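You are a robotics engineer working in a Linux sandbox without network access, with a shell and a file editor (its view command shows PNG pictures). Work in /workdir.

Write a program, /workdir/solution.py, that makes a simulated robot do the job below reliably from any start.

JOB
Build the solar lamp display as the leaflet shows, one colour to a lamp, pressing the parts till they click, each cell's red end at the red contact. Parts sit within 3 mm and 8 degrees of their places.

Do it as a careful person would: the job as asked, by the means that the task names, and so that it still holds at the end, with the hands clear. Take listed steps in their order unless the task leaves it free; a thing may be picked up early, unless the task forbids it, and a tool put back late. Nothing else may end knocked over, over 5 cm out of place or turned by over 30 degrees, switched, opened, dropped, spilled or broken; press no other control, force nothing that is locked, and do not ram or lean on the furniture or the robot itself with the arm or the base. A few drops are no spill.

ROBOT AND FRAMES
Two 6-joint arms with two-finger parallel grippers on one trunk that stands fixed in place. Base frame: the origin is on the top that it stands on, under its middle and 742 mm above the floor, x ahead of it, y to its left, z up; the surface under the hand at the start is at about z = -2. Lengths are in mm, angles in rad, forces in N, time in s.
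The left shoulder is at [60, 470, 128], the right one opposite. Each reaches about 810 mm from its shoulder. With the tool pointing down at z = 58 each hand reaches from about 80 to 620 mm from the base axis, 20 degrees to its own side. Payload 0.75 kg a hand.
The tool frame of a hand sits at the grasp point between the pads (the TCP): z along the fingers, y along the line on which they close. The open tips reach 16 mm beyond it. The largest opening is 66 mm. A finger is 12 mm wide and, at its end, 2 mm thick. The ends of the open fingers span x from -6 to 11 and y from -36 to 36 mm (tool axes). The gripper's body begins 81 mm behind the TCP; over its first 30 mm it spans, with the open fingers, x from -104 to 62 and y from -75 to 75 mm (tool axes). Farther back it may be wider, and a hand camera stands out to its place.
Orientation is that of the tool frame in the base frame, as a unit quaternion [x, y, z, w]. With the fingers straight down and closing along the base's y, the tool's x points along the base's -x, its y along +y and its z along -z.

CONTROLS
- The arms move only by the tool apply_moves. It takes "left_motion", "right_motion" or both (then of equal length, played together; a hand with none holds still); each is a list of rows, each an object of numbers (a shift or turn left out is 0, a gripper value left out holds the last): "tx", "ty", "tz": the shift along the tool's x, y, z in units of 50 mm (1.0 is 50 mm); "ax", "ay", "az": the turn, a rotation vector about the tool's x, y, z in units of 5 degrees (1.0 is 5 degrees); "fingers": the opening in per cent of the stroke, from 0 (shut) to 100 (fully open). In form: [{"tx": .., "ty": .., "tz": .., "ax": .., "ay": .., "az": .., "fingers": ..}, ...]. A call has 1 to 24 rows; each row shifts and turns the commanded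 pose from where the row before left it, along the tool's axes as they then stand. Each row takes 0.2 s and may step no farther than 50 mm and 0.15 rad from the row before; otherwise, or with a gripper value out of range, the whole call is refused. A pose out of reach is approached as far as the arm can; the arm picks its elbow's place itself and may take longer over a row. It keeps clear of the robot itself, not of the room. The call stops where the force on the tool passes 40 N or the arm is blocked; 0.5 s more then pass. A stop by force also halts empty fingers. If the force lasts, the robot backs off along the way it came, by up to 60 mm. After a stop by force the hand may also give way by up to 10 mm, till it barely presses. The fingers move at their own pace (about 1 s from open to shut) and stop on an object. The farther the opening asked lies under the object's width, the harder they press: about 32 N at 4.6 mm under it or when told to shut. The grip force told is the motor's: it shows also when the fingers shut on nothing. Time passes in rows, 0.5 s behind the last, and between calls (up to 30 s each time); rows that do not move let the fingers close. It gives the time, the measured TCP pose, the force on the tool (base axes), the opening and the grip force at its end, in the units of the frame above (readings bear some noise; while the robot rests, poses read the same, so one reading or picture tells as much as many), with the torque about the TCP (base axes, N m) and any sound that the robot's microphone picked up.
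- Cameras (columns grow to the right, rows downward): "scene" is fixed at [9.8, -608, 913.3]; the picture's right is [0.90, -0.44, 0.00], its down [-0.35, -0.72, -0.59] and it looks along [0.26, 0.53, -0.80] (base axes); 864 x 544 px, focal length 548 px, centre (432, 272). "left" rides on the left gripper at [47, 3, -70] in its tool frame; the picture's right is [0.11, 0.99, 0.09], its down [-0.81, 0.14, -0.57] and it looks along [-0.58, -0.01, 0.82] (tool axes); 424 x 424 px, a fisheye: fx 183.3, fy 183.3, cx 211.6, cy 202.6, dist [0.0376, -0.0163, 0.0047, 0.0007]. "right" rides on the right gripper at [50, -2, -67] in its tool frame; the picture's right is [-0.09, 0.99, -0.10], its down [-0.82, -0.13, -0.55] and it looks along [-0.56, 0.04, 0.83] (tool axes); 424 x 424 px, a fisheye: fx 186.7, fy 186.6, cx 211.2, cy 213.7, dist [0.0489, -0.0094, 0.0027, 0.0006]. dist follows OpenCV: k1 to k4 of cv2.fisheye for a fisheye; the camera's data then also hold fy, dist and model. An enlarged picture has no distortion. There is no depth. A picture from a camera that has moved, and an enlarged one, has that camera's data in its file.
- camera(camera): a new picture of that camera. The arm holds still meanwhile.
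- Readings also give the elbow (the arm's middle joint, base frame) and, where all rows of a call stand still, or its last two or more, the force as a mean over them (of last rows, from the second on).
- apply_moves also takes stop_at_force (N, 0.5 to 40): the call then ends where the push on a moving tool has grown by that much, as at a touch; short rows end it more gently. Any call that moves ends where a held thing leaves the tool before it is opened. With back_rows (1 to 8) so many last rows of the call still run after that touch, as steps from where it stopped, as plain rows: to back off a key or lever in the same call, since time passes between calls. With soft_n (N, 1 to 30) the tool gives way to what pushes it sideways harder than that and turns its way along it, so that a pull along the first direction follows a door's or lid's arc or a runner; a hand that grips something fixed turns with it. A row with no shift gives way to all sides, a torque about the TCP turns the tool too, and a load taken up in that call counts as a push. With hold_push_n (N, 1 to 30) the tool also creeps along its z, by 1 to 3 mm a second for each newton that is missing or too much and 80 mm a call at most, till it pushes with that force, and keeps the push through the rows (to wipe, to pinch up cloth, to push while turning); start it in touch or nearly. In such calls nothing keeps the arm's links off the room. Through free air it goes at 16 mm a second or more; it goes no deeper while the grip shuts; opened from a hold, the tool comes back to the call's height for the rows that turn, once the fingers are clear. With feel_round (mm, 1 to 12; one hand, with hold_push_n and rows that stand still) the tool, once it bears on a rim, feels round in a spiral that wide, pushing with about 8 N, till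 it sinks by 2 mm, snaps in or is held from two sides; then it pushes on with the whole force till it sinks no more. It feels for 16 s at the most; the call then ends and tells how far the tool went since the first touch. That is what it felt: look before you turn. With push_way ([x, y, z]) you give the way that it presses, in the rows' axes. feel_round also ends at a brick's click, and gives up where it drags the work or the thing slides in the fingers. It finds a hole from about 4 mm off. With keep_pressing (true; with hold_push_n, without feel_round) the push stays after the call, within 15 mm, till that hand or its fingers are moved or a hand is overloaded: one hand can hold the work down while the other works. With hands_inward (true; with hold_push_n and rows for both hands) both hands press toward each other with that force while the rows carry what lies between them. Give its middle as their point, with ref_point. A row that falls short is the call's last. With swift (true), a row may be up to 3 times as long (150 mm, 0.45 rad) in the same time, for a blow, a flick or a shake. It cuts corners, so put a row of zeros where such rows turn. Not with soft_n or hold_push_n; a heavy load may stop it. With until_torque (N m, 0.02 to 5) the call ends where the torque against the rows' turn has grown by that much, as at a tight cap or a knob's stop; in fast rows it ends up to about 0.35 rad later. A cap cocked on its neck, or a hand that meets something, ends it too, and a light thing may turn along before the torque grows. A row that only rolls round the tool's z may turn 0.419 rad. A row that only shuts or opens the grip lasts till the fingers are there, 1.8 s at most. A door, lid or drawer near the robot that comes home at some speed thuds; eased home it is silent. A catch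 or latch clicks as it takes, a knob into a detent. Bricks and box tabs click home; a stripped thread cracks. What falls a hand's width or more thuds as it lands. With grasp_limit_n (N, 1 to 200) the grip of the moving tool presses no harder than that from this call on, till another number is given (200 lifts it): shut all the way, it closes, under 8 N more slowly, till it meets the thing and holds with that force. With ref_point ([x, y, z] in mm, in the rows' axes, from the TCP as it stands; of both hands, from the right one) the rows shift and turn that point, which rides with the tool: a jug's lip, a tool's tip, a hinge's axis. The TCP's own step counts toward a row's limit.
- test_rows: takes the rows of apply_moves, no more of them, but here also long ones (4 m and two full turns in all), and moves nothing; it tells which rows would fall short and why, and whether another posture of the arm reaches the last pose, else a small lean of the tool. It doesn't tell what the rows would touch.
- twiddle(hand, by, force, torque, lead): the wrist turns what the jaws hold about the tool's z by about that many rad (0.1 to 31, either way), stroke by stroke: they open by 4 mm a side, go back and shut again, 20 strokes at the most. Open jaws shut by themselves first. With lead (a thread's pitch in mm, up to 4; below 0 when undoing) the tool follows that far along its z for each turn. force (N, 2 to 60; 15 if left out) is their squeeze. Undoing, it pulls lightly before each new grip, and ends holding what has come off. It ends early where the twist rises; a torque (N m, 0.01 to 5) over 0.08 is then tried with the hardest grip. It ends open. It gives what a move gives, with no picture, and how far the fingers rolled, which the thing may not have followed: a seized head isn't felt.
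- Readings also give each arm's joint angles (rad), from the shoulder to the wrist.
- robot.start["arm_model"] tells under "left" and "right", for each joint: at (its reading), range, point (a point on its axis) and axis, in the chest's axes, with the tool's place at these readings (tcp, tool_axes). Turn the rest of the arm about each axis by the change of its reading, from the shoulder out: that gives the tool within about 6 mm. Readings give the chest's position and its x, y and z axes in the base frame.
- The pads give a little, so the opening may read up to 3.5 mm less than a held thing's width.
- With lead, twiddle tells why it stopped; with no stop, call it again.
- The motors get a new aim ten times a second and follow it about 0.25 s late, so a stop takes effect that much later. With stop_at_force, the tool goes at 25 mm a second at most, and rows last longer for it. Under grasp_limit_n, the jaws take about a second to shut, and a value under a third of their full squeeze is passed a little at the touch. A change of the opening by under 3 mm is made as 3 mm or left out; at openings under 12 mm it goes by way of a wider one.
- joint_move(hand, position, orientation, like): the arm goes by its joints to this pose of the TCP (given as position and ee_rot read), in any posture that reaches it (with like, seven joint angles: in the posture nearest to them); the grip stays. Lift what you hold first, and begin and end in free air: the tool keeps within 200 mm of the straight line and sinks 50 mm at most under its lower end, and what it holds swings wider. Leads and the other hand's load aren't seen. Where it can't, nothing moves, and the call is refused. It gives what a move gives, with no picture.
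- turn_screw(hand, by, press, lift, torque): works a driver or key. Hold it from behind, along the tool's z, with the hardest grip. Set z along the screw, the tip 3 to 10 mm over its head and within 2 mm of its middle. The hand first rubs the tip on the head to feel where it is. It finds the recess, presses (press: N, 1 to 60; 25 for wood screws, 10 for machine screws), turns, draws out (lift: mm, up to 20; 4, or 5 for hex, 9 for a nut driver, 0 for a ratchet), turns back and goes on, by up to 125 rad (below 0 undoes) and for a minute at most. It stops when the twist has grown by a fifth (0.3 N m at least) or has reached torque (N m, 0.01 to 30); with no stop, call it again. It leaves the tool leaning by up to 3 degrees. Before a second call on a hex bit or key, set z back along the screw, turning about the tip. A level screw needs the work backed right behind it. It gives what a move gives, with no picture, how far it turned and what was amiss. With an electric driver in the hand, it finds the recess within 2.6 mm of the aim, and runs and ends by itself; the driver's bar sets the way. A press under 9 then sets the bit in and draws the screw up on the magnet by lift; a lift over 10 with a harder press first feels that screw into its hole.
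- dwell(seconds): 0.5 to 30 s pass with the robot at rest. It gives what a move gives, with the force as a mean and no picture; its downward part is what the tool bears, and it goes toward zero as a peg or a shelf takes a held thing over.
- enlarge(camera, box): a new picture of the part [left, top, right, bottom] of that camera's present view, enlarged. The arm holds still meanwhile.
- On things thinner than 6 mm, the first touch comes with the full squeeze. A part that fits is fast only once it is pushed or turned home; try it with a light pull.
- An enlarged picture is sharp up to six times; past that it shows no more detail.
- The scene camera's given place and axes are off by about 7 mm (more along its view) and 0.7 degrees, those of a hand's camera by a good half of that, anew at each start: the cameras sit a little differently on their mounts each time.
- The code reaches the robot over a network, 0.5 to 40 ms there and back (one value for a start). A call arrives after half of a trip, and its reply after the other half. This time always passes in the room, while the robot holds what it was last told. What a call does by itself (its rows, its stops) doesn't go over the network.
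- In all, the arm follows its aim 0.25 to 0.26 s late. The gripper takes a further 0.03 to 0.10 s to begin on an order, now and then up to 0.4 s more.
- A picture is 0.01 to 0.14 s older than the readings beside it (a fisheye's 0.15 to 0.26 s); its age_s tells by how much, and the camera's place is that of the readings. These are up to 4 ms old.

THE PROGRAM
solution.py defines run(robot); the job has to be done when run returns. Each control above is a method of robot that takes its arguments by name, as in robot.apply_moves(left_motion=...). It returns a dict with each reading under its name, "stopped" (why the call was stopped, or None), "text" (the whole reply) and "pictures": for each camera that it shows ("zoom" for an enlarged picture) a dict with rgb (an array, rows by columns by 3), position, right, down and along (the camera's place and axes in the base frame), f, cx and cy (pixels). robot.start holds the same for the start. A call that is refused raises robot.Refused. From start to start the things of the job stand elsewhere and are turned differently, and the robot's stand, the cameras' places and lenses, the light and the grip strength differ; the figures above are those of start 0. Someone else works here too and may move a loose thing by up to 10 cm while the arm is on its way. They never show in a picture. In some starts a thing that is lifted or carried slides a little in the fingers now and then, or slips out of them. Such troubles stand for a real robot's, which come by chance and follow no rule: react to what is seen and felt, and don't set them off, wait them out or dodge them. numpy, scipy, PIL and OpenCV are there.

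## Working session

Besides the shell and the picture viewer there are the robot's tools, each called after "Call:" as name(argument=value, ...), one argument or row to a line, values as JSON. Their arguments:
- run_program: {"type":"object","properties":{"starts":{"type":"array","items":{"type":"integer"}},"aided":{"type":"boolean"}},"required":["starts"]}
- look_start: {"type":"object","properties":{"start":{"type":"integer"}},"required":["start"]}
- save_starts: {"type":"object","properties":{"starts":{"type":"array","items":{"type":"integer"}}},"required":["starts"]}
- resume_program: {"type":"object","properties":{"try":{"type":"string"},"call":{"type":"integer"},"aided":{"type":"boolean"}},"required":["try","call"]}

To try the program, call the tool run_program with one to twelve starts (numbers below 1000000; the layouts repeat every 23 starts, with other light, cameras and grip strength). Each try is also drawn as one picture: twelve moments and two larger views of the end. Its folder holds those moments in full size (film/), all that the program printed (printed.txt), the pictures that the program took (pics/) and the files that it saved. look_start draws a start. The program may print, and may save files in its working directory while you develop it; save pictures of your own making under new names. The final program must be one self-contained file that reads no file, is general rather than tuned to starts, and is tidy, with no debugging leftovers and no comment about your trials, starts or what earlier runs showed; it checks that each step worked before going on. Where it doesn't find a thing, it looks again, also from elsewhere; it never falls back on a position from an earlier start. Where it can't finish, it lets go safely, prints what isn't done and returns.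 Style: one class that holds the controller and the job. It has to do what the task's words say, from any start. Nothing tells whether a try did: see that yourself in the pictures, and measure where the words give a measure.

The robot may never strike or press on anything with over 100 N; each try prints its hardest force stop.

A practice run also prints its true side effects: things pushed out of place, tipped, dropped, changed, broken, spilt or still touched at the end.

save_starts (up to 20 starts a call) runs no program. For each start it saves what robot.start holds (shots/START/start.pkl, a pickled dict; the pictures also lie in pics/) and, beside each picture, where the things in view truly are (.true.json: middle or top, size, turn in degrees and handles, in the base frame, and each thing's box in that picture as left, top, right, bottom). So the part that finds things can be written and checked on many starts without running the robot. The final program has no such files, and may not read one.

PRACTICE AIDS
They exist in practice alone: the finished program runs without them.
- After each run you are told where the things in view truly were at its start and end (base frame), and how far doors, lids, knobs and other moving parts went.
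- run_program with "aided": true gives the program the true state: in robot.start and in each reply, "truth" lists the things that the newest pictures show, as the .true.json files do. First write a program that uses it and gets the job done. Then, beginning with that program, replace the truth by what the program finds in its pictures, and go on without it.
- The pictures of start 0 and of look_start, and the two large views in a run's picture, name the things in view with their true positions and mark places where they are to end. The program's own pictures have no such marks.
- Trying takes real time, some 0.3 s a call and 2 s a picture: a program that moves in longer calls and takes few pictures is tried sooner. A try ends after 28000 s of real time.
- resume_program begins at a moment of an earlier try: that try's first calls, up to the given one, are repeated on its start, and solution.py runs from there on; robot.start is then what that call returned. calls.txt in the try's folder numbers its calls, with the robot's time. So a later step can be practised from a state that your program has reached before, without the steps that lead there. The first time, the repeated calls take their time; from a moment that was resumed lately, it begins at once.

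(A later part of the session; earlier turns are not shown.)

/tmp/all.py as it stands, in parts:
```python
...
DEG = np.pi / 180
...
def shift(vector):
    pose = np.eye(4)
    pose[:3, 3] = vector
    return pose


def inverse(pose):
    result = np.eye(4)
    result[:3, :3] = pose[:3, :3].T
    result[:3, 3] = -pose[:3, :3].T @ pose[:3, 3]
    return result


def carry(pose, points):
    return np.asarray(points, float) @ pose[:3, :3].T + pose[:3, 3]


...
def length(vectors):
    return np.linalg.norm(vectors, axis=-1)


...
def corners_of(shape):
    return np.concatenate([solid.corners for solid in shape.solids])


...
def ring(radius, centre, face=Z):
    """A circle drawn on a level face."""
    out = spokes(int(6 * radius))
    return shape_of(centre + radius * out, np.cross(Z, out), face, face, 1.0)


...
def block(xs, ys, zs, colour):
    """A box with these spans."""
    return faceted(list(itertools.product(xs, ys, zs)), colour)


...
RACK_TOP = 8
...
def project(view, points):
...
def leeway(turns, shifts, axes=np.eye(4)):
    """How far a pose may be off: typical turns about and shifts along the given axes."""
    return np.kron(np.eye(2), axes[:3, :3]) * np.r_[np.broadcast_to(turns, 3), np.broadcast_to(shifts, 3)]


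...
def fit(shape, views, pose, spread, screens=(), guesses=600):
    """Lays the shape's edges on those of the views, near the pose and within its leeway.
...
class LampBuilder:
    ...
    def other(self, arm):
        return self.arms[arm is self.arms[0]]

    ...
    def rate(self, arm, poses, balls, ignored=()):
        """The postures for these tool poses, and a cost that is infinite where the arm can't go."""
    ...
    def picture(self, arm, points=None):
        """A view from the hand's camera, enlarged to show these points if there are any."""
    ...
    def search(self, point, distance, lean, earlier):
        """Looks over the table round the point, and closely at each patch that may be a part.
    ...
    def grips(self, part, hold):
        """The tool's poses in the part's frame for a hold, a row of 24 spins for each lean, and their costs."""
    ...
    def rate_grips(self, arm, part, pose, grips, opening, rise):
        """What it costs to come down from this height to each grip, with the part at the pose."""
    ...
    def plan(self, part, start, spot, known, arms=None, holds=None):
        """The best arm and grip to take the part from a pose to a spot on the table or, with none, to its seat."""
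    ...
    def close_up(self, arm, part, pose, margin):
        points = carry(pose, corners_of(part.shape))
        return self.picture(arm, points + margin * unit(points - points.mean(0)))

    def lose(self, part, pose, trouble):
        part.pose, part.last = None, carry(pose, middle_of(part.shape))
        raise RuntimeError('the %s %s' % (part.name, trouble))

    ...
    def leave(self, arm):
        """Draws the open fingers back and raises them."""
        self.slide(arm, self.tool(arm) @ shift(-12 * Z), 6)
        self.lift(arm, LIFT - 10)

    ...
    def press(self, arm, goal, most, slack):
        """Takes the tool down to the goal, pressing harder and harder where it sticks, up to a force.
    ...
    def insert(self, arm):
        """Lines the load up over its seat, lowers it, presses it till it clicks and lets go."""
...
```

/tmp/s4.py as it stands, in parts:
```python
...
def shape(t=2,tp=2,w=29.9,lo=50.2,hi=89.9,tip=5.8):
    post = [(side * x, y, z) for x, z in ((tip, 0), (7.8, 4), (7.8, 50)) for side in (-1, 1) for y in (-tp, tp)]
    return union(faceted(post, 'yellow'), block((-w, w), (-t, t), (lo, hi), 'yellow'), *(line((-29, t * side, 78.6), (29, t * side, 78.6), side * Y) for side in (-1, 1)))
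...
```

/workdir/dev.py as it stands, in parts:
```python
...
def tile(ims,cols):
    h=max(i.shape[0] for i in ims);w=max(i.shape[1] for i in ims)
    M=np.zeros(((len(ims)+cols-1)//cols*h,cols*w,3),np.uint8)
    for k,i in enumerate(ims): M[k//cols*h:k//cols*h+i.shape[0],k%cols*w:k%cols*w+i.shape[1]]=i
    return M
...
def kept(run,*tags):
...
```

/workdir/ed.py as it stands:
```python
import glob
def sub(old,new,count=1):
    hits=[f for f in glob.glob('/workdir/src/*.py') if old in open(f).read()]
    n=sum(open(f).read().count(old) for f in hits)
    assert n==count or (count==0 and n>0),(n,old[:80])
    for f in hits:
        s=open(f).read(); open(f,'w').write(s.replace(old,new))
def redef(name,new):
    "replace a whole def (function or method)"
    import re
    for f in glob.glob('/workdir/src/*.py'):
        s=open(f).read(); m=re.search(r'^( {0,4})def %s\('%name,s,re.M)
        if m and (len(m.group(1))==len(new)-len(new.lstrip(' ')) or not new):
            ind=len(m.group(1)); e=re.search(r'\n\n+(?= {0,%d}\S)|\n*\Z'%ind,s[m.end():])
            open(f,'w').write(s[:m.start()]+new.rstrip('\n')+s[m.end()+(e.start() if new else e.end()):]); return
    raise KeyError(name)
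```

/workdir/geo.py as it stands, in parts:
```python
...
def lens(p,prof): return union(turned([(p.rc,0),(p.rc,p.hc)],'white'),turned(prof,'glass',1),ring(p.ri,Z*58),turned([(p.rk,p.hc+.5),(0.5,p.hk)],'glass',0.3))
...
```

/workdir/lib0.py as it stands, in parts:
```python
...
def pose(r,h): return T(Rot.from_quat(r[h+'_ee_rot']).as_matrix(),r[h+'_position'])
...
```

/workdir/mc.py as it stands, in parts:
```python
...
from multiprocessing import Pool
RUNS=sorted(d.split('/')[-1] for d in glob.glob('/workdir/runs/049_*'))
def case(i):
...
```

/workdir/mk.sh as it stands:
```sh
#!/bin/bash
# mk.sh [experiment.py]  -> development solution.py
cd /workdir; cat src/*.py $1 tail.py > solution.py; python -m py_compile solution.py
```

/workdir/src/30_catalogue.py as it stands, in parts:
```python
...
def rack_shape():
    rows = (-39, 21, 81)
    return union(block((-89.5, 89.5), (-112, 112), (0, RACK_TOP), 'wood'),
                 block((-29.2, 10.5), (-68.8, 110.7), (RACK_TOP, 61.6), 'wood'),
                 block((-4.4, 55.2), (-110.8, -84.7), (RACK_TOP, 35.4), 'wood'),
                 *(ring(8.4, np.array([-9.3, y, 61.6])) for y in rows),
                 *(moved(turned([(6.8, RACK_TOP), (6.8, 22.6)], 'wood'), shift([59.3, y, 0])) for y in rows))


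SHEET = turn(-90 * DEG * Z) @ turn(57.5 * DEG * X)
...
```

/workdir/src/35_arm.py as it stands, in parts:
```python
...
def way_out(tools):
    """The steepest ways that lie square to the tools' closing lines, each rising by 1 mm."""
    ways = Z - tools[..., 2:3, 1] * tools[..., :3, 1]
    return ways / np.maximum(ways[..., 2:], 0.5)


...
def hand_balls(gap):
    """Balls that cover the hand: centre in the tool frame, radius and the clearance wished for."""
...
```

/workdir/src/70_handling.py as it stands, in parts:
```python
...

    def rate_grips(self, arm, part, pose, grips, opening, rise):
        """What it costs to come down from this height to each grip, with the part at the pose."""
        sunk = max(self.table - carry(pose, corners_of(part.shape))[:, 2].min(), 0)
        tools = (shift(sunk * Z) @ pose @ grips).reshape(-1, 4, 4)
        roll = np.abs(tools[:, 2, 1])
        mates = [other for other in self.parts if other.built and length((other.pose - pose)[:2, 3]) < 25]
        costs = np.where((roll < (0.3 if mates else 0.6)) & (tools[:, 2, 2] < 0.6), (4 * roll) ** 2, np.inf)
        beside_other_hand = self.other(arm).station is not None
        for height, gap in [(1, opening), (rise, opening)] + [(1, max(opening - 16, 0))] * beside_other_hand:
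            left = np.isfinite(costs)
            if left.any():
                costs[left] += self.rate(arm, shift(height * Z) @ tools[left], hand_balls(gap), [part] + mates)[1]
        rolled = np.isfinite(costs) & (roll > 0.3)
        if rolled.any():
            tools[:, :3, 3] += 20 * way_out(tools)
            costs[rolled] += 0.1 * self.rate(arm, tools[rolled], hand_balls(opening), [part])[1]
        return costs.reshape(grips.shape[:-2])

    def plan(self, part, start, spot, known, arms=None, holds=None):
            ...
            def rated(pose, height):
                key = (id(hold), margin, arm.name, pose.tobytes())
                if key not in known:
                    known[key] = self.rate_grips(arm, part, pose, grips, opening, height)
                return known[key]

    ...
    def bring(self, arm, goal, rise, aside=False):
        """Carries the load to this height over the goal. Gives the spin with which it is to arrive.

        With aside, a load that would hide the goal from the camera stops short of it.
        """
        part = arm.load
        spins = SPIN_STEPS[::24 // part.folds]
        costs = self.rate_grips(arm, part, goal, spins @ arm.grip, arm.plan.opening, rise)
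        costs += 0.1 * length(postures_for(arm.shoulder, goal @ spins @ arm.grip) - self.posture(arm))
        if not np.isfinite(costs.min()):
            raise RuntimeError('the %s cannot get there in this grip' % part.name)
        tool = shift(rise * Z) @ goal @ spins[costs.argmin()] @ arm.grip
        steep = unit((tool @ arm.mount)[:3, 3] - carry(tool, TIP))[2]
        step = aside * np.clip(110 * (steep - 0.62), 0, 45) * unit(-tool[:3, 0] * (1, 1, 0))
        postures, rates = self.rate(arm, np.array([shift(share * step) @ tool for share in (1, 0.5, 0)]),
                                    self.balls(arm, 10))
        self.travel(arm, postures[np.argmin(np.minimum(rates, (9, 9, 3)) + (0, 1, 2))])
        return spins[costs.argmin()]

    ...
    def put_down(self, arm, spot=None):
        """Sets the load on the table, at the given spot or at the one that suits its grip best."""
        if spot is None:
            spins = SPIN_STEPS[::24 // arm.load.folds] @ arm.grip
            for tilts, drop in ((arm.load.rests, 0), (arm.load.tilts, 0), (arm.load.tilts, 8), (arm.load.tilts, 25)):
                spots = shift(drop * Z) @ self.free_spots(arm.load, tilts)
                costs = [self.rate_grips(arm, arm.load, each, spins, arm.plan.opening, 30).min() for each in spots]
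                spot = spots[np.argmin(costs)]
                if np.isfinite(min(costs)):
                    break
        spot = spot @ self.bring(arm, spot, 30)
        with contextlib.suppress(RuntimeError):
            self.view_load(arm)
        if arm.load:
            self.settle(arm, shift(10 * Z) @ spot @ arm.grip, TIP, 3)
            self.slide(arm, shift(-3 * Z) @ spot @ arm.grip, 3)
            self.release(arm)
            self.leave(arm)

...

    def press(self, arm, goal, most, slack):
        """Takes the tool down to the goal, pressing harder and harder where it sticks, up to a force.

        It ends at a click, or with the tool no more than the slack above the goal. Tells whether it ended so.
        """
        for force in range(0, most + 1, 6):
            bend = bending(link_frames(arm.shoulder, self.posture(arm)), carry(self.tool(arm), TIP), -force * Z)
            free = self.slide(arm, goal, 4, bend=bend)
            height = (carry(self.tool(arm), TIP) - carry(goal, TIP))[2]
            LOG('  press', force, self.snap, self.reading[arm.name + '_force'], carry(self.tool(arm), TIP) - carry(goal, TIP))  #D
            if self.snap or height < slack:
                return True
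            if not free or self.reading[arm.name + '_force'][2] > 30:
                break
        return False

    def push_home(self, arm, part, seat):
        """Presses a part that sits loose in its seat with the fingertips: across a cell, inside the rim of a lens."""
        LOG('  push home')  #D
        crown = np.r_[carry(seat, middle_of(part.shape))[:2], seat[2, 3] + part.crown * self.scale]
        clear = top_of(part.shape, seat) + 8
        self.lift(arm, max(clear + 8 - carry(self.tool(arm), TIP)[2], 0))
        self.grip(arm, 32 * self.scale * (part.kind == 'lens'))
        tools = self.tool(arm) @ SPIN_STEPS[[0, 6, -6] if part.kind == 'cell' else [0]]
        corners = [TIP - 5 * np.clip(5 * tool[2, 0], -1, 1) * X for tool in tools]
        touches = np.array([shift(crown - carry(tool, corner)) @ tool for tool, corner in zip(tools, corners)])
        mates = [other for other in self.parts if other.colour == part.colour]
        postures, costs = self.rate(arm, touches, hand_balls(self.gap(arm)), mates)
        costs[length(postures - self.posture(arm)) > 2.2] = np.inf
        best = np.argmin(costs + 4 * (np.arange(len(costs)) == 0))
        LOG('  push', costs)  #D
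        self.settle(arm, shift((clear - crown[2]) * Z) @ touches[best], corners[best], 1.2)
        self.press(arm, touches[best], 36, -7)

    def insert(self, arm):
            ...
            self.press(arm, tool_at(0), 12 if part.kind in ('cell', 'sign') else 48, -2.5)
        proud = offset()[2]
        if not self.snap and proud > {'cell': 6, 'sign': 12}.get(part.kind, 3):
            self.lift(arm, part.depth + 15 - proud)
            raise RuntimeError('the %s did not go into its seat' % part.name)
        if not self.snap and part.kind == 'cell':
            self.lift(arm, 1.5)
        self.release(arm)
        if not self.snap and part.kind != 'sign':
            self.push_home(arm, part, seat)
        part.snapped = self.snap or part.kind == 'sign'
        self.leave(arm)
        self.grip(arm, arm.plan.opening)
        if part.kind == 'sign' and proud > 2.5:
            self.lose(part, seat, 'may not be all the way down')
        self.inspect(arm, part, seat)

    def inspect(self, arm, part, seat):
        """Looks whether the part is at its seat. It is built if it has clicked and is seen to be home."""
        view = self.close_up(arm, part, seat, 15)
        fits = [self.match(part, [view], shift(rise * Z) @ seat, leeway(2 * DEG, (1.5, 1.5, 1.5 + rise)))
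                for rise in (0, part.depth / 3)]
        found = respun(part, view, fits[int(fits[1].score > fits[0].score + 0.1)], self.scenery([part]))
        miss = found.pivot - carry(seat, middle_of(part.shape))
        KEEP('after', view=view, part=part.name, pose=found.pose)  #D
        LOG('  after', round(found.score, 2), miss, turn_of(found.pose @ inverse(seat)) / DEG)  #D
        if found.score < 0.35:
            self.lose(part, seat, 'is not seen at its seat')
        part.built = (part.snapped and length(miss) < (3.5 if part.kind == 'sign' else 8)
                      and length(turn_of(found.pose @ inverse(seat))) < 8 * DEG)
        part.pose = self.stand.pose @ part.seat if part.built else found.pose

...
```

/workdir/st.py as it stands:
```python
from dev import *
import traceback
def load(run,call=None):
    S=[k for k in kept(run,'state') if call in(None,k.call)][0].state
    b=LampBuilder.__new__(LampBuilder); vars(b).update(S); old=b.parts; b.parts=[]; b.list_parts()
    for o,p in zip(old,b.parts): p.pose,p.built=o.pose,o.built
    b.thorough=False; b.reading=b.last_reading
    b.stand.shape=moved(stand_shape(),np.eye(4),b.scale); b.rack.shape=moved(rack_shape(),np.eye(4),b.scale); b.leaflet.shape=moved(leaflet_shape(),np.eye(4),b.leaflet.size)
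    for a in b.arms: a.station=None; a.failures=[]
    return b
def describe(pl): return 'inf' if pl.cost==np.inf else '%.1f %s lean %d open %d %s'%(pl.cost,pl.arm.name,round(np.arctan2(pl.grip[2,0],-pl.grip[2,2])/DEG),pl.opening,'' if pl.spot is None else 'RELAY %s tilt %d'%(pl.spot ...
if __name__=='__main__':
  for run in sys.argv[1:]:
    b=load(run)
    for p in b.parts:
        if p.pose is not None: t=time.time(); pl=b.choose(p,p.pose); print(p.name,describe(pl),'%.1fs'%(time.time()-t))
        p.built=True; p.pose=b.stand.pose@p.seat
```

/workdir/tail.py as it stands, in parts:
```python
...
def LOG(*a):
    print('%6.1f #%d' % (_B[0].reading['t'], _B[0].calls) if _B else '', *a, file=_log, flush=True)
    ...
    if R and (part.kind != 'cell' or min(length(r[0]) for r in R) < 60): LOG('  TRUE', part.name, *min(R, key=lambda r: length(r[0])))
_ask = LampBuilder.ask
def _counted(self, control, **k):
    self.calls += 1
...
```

```bash
cd /workdir && cat > /tmp/c9.py <<'E'
import glob,re,numpy as np
R={}
for f in sorted(glob.glob('/workdir/runs/0[3-4]*/log.txt')):
    L=open(f).read().split('\n'); push=False; after=None; s=None; pr=None
    for l in L:
        w=l.split()
        if len(w)<3: continue
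        if w[2]=='adjust': s=float(re.search(r'\] \S+ (\S+)',l).group(1))/360
        if ' cost ' in l: push=False
        if w[2:4]==['push','home']: push=True
        if w[2]=='press': pr=(w[3],float(l.replace(']',' ').replace('[',' ').split()[-1]))
        if w[2]=='after': after=[float(x) for x in re.search(r'\[(.*?)\]',l).group(1).split()]
        if w[2]=='TRUE' and s:
            v=[float(x) for x in re.search(r'\[(.*)\]',l).group(1).split()]
            R.setdefault((w[4],push),[]).append((v[2],after[2],s,pr,f.split('/')[-2],w[1],w[3]))
for k,v in sorted(R.items()):
    z=np.array([x[0] for x in v]); print(k,len(z),np.percentile(z,[0,5,25,50,75,95,100]).round(1))
for x in sorted(R[('cell',False)])[::-1][:14]: print(x)
for x in sorted(R[('cell',False)])[:5]: print(x)
E
python /tmp/c9.py
```

```text
('cell', False) 32 [0.  0.1 1.  1.6 1.9 2.9 4.1]
('cell', True) 30 [-0.2  0.2  0.4  1.   1.3  2.   2.1]
('head', False) 70 [-0.3 -0.1  0.5  0.6  0.8  1.3  1.7]
('lens', False) 74 [-0.3 -0.1  0.4  0.6  0.9  1.1  1.5]
('lid', False) 56 [-0.2  0.1  0.5  0.8  1.2  1.4  1.5]
('sign', False) 27 [-0.9 -0.8 -0.2  0.   0.3  0.5  0.5]
('spike', False) 114 [-0.7 -0.7 -0.1  0.4  0.6  0.7  0.8]
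('tube', False) 111 [-0.4 -0.3  0.1  0.3  0.6  0.9  1.3]
(4.1, 3.1, 0.9744444444444444, ('12', 0.2), '034_start34', '#761', 'black')
(3.1, 2.0, 0.9852777777777777, ('12', 1.2), '044_start57', '#757', 'black')
(2.8, 2.0, 1.0794444444444444, ('12', 0.6), '048_start14', '#723', 'white')
(2.5, 0.7, 0.9636111111111111, ('12', 0.7), '034_start32', '#668', 'white')
(2.4, 1.9, 1.0025, ('6', 1.0), '044_start53', '#669', 'orange')
(2.1, 1.6, 1.0744444444444445, ('6', 1.4), '044_start71', '#785', 'black')
(1.9, 1.1, 0.9205555555555555, ('12', 0.9), '038_start56', '#889', 'black')
(1.9, 0.4, 0.9744444444444444, ('12', -0.3), '034_start34', '#726', 'white')
(1.9, 0.1, 1.0277777777777777, ('6', 0.6), '044_start46', '#702', 'white')
(1.9, 0.1, 0.9852777777777777, ('6', 0.0), '044_start57', '#720', 'white')
(1.8, 0.7, 0.9636111111111111, ('12', 0.2), '034_start32', '#632', 'orange')
(1.7, 1.8, 0.9502777777777779, ('6', 0.4), '034_start49', '#736', 'black')
(1.7, 1.6, 1.0458333333333334, ('12', 1.4), '034_start31', '#775', 'black')
(1.6, 1.7, 0.9244444444444445, ('6', 1.2), '034_start47', '#771', 'black')
(0.0, 0.4, 0.9502777777777779, ('12', -0.2), '034_start49', '#699', 'white')
(0.0, 0.5, 0.9497222222222221, ('12', -0.2), '044_start72', '#693', 'white')
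(0.2, -0.3, 0.9736111111111111, ('12', -0.5), '048_start40', '#695', 'orange')
(0.6, 0.2, 1.0286111111111111, ('12', -0.7), '038_start92', '#716', 'orange')
(0.6, 0.9, 0.9269444444444445, ('12', 0.2), '032_start24', '#1001', 'black')
```

```bash
cd /workdir && export OPENBLAS_NUM_THREADS=1; cat > /tmp/r5.py <<'E'
import sys; sys.path.insert(0,'/workdir')
from st import *
out=[]
for run in sorted(d.split('/')[-1] for d in glob.glob('/workdir/runs/049_*')):
    b=load(run); k=kept(run,'rack')[-1]; v=k.view
    A,B=np.meshgrid(np.arange(-120,120,.4),np.arange(-100,70,.4)); p=project(v,carry(k.pose,b.scale*(A[...,None]*Y+B[...,None]*X+11*Z))).astype(np.float32)
    im=cv2.remap(v.rgb[...,::-1].copy(),p[...,0],p[...,1],cv2.INTER_CUBIC)[:170]
    im[::25,::5]=(0,255,255); im[::5,::50]=(0,255,255)
    cv2.putText(im,run,(3,14),0,.5,(0,0,255)); out.append(im)
cv2.imwrite('/workdir/v/r5.png',tile(out,2))
# close views
out=[]
for run in ('049_start38','049_start17','049_start14','049_start36','049_start39'):
    b=load(run)
    for k in kept(run,'seed'):
        q=carry(inverse(b.rack.pose),k.place)
        if -125<q[0]<-40 and abs(q[1])<125:
            f=fit(b.rack.shape,[k.view],b.rack.pose,leeway(1*DEG,4),(),3000); out.append((run,k.view,f.pose,b.scale,f.score))
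pickle.dump(out,open('/tmp/ribviews.pkl','wb')); print([(o[0],round(o[4],2)) for o in out])
E
python /tmp/r5.py
```

```text
[('049_start38', np.float64(0.75)), ('049_start17', np.float64(0.53)), ('049_start17', np.float64(0.57)), ('049_start17', np.float64(0.66)), ('049_start17', np.float64(0.64)), ('049_start17', np.float64(0.64)), ('049_start17', np.float64(0.65)), ('049_start14', np.float64(0.59)), ('049_start14', np.float64(0.56)), ('049_start14', np.float64(0.53)), ('049_start14', np.float64(0.59)), ('049_start14', np.float64(0.71)), ('049_start36', np.float64(0.6)), ('049_start36', np.float64(0.79)), ('049_start39', np.float64(0.7)), ('049_start39', np.float64(0.7)), ('049_start39', np.float64(0.7)), ('049_start39', np.float64(0.78)), ('049_start39', np.float64(0.6)), ('049_start39', np.float64(0.58)), ('049_start39', np.float64(0.58))]
```

View /workdir/v/r5.png

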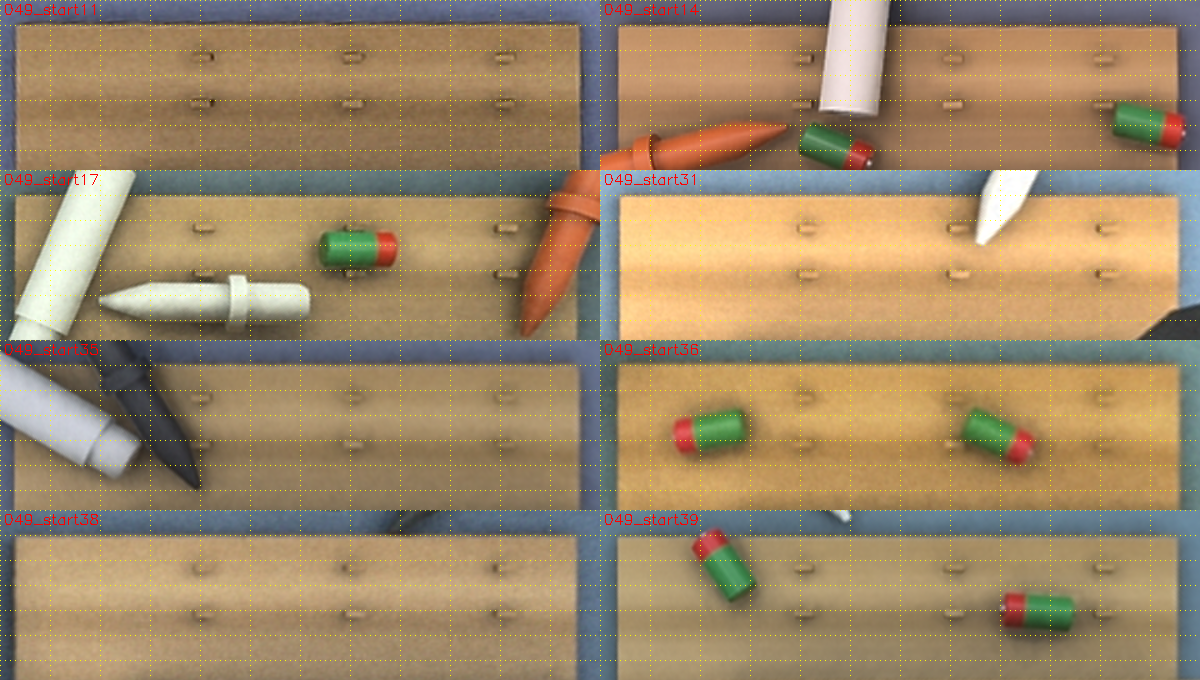

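```bash
cd /workdir && export OPENBLAS_NUM_THREADS=1 && python - <<'E'
from ed import *
sub('''                 *(ring(8.4, np.array([-9.3, y, 61.6])) for y in rows),
''','''                 *(ring(8.4, np.array([-9.3, y, 61.6])) for y in rows),
                 *(block((x - 1.5, x + 1.5), (y - 5, y + 5), (RACK_TOP, 13), 'wood')
                   for x in (-76.8, -58.5) for y in rows),
''')
redef('rate_grips','''    def rate_grips(self, arm, part, pose, grips, width, opening, rise):
        """What it costs to come down from this height to each grip and to shut it, with the part at the pose."""
        sunk = max(self.table - carry(pose, corners_of(part.shape))[:, 2].min(), 0)
        tools = (shift(sunk * Z) @ pose @ grips).reshape(-1, 4, 4)
        roll, balls = np.abs(tools[:, 2, 1]), hand_balls(opening)
        mates = [other for other in self.parts if other.built and length((other.pose - pose)[:2, 3]) < 25]
        costs = np.where((roll < (0.3 if mates else 0.6)) & (tools[:, 2, 2] < 0.6), (4 * roll) ** 2, np.inf)
        for height, hand in ((1, np.vstack([balls, hand_balls(width)])), (rise, balls)):
            left = np.isfinite(costs)
            if left.any():
                costs[left] += self.rate(arm, shift(height * Z) @ tools[left], hand, [part] + mates)[1]
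        rolled = np.isfinite(costs) & (roll > 0.3)
        if rolled.any():
            tools[:, :3, 3] += 20 * way_out(tools)
            costs[rolled] += 0.1 * self.rate(arm, tools[rolled], balls, [part])[1]
        return costs.reshape(grips.shape[:-2])
''')
sub("self.rate_grips(arm, part, pose, grips, opening, height)","self.rate_grips(arm, part, pose, grips, width, opening, height)")
sub("self.rate_grips(arm, part, goal, spins @ arm.grip, arm.plan.opening, rise)","self.rate_grips(arm, part, goal, spins @ arm.grip, arm.plan.width, arm.plan.opening, rise)")
sub('''                costs = [self.rate_grips(arm, arm.load, each, spins, arm.plan.opening, 30).min() for each in spots]
''','''                costs = [self.rate_grips(arm, arm.load, each, spins, arm.plan.width, arm.plan.opening, 30).min()
                         for each in spots]
''')
sub('''    def press(self, arm, goal, most, slack):
        """Takes the tool down to the goal, pressing harder and harder where it sticks, up to a force.

        It ends at a click, or with the tool no more than the slack above the goal. Tells whether it ended so.
        """
''','''    def press(self, arm, goal, most, slack, least=0):
        """Takes the tool down to the goal, pressing harder and harder where it sticks, up to the most force.

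        It ends at a click once the least force is reached, or with the tool no more than the slack above the goal.
        Tells whether it ended so.
        """
''')
sub("            if self.snap or height < slack:","            if self.snap and force >= least or height < slack:")
sub("self.press(arm, touches[best], 36, -7)","self.press(arm, touches[best], 36, -7, 12)")
sub('''"""Presses a part that sits loose in its seat with the fingertips: across a cell, inside the rim of a lens."""''','''"""Presses a part right down in its seat with the fingertips: across a cell, inside the rim of a lens."""''')
sub('''        if not self.snap and part.kind != 'sign':
            self.push_home''','''        if part.kind == 'cell': self.leave(arm); self.close_up(arm, part, seat, 40); CELL(self, 'released %s' % self.snap)  #D
        if part.kind == 'cell' or not self.snap and part.kind != 'sign':
            self.push_home''')
sub('''        if found.score < 0.35:
            self.lose(part, seat, 'is not seen at its seat')''','''        if part.kind in ('cell', 'lid'): self.picture(arm); CELL(self, 'after ' + part.kind)  #D
        if found.score < 0.35:
            self.lose(part, seat, 'is not seen at its seat')''')
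s=open('tail.py').read()
s=s.replace("_ask = LampBuilder.ask\n","""def CELL(b, note):
    T = getattr(b, 'truth', []); H = [t for n, t in getattr(b, 'seen', {}).items() if 'head' in n]
    LOG('  CELL', note, [(h['name'][:3], np.subtract(c['centre'], h['centre']) - 9.5 * b.scale * Z) for c in T if 'cell' in c['name'] for h in H if length(np.subtract(c['centre'], h['centre'])) < 25])
_ask = LampBuilder.ask
""")
open('tail.py','w').write(s)
E
python mc.py 18 39 44 50 53 63 82 95 104 111 134 160 168 173 189 238 240 253 258 264 268 | tail -2; python st.py 049_start14 049_start17 049_start35 049_start36 049_start39 | grep -E "spike|tube|cell|sign" | cut -c1-60 | paste - - ; ./mk.sh
```

```text
inf 3 >30 3 >12 19 of 21 tmax 2.7126195430755615
134 238 268
orange spike 1.1 left lean -65 open 33  0.1s	white spike 0.0 left lean -55 open 33  0.1s
black spike 6.1 left lean -75 open 33  2.7s	orange tube 9.2 left lean -95 open 39  5.1s
white tube 0.4 left lean -55 open 39  0.2s	black tube 0.0 left lean -45 open 39  0.2s
orange cell 16.1 left lean 7 open 36 RELAY [204.88 100.    -	white cell 18.0 left lean 90 open 38 RELAY [204.88 100.    -
black cell 1.2 left lean 90 open 31  0.1s	price sign 10.3 left lean 55 open 20 RELAY [398.66 197.24  -
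orange spike 4.3 left lean -65 open 31  0.3s	white spike 17.3 left lean -95 open 20 RELAY [ 221.28 -120. 
black spike 0.2 left lean -65 open 31  0.1s	orange tube 3.6 left lean -75 open 37  0.4s
white tube 3.4 left lean -75 open 37  0.5s	black tube 0.0 left lean -45 open 37  0.2s
orange cell 0.0 left lean 90 open 29  0.0s	white cell 8.3 left lean 0 open 43 RELAY [328.18 213.17   4.
black cell 5.7 left lean 100 open 29 RELAY [326.35 220.     	price sign 0.2 left lean -25 open 19  0.5s
orange spike 0.2 left lean -45 open 31  0.1s	white spike 1.2 right lean -45 open 31  0.2s
black spike 0.3 left lean -45 open 31  0.2s	orange tube 7.7 left lean -65 open 29  6.3s
white tube 2.2 left lean -75 open 37  0.4s	black tube 0.0 left lean -45 open 37  0.2s
orange cell 8.5 left lean 0 open 43 RELAY [386.83  11.82   5	white cell 0.4 right lean 80 open 29  0.1s
black cell 0.5 left lean 100 open 29  0.1s	price sign 5.0 left lean 55 open 19 RELAY [407.21 165.86   6
orange spike 0.6 left lean -55 open 31  0.1s	white spike 0.0 left lean -55 open 31  0.1s
black spike 5.1 left lean -85 open 31  2.8s	orange tube 0.0 left lean -55 open 36  0.1s
white tube 3.0 left lean -85 open 36  0.3s	black tube 0.0 left lean -55 open 36  0.2s
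orange cell 6.0 left lean -120 open 21  3.4s	white cell 4.0 left lean 120 open 29  0.4s
black cell 0.0 left lean 90 open 29  0.1s	price sign 5.6 left lean 25 open 19 RELAY [435.01 207.06   2
orange spike 7.4 left lean -75 open 31  2.8s	white spike 0.0 left lean -55 open 31  0.2s
black spike 2.4 left lean -75 open 31  0.3s	orange tube 0.3 left lean -55 open 36  0.1s
white tube 0.0 left lean -55 open 36  0.1s	black tube 0.0 left lean -55 open 36  0.3s
orange cell 9.3 left lean 0 open 42 RELAY [153.38 -48.53   0	white cell 0.7 left lean -110 open 29  0.0s
black cell 0.7 left lean -90 open 29  0.1s	price sign 5.0 left lean 55 open 19 RELAY [316.63 205.64   0
```

```bash
cd /workdir && ls && wc -l src/* solution.py && cat mk.sh final.py
```

```text
__pycache__
a1.py
a2.py
a3.py
a4.py
a5.py
a6.py
bak
c1.py
cal.pkl
dev.py
e1.py
e2.py
e3.py
e4.py
e5.py
ed.py
f1.py
fake.py
final.py
geo.py
i1.py
i2.py
ko.py
lg.sh
lib0.py
mc.py
mk.sh
mont.py
near.py
pics
rect.py
res.py
runs
shots
show.py
sm.py
solution.py
src
st.py
start0
tail.py
tune.py
v
vw.py
x1.py
x10.py
x11.py
x2.py
x3.py
x4.py
x5.py
x6.py
x7.py
x8.py
x9.py
xs.py
    78 src/10_geometry.py
   146 src/20_shapes.py
   163 src/30_catalogue.py
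   190 src/35_arm.py
   213 src/40_vision.py
    70 src/45_colours.py
    71 src/47_parts.py
   228 src/60_motion.py
    69 src/62_looking.py
   129 src/64_survey.py
   144 src/66_search.py
   539 src/70_handling.py
  2108 solution.py
  4148 total
#!/bin/bash
# mk.sh [experiment.py]  -> development solution.py
cd /workdir; cat src/*.py $1 tail.py > solution.py; python -m py_compile solution.py
# final.py -> the tidy solution.py
import glob, re, ast
text = ''
for f in sorted(glob.glob('/workdir/src/*.py')):
    s = '\n'.join(l for l in open(f).read().split('\n') if not l.rstrip().endswith('#D')).strip('\n')
    text += ('' if not text else '\n\n' if s.startswith(' ') else '\n\n\n') + s
text = text.replace(', room=room)', ')')
text = re.sub(r'\n{4,}', '\n\n\n', text)
text = re.sub(r'\n{3,}(?= )', '\n\n', text)
text += '\n\n\ndef run(robot):\n    LampBuilder(robot).work()\n'
open('/workdir/solution.py', 'w').write(text)
tree = ast.parse(text)
for i, l in enumerate(text.split('\n')):
    if len(l) > 120 or l != l.rstrip() or re.search(r'\b(LOG|KEEP|STATE|TRUE|traceback)\b', l): print(i + 1, len(l), l)
names = [n.name for n in ast.walk(tree) if isinstance(n, ast.FunctionDef)]
names += [t.id for n in tree.body if isinstance(n, ast.Assign) for t in ast.walk(n.targets[0]) if isinstance(t, ast.Name)]
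print('unused:', [n for n in set(names) if len(re.findall(r'\b%s\b' % n, text)) <= names.count(n)], 'twice:', {n for n in names if names.count(n) > 1})
for fn in ast.walk(tree):
    if isinstance(fn, ast.FunctionDef):
        st = {n.id for n in ast.walk(fn) if isinstance(n, ast.Name) and isinstance(n.ctx, ast.Store)} | {a.arg for a in fn.args.args}
        ld = {n.id for n in ast.walk(fn) if isinstance(n, ast.Name) and isinstance(n.ctx, ast.Load)}
        if st - ld - {'_'}: print('unused local', fn.name, st - ld - {'_'})
print(len(text.split('\n')), 'lines')
```

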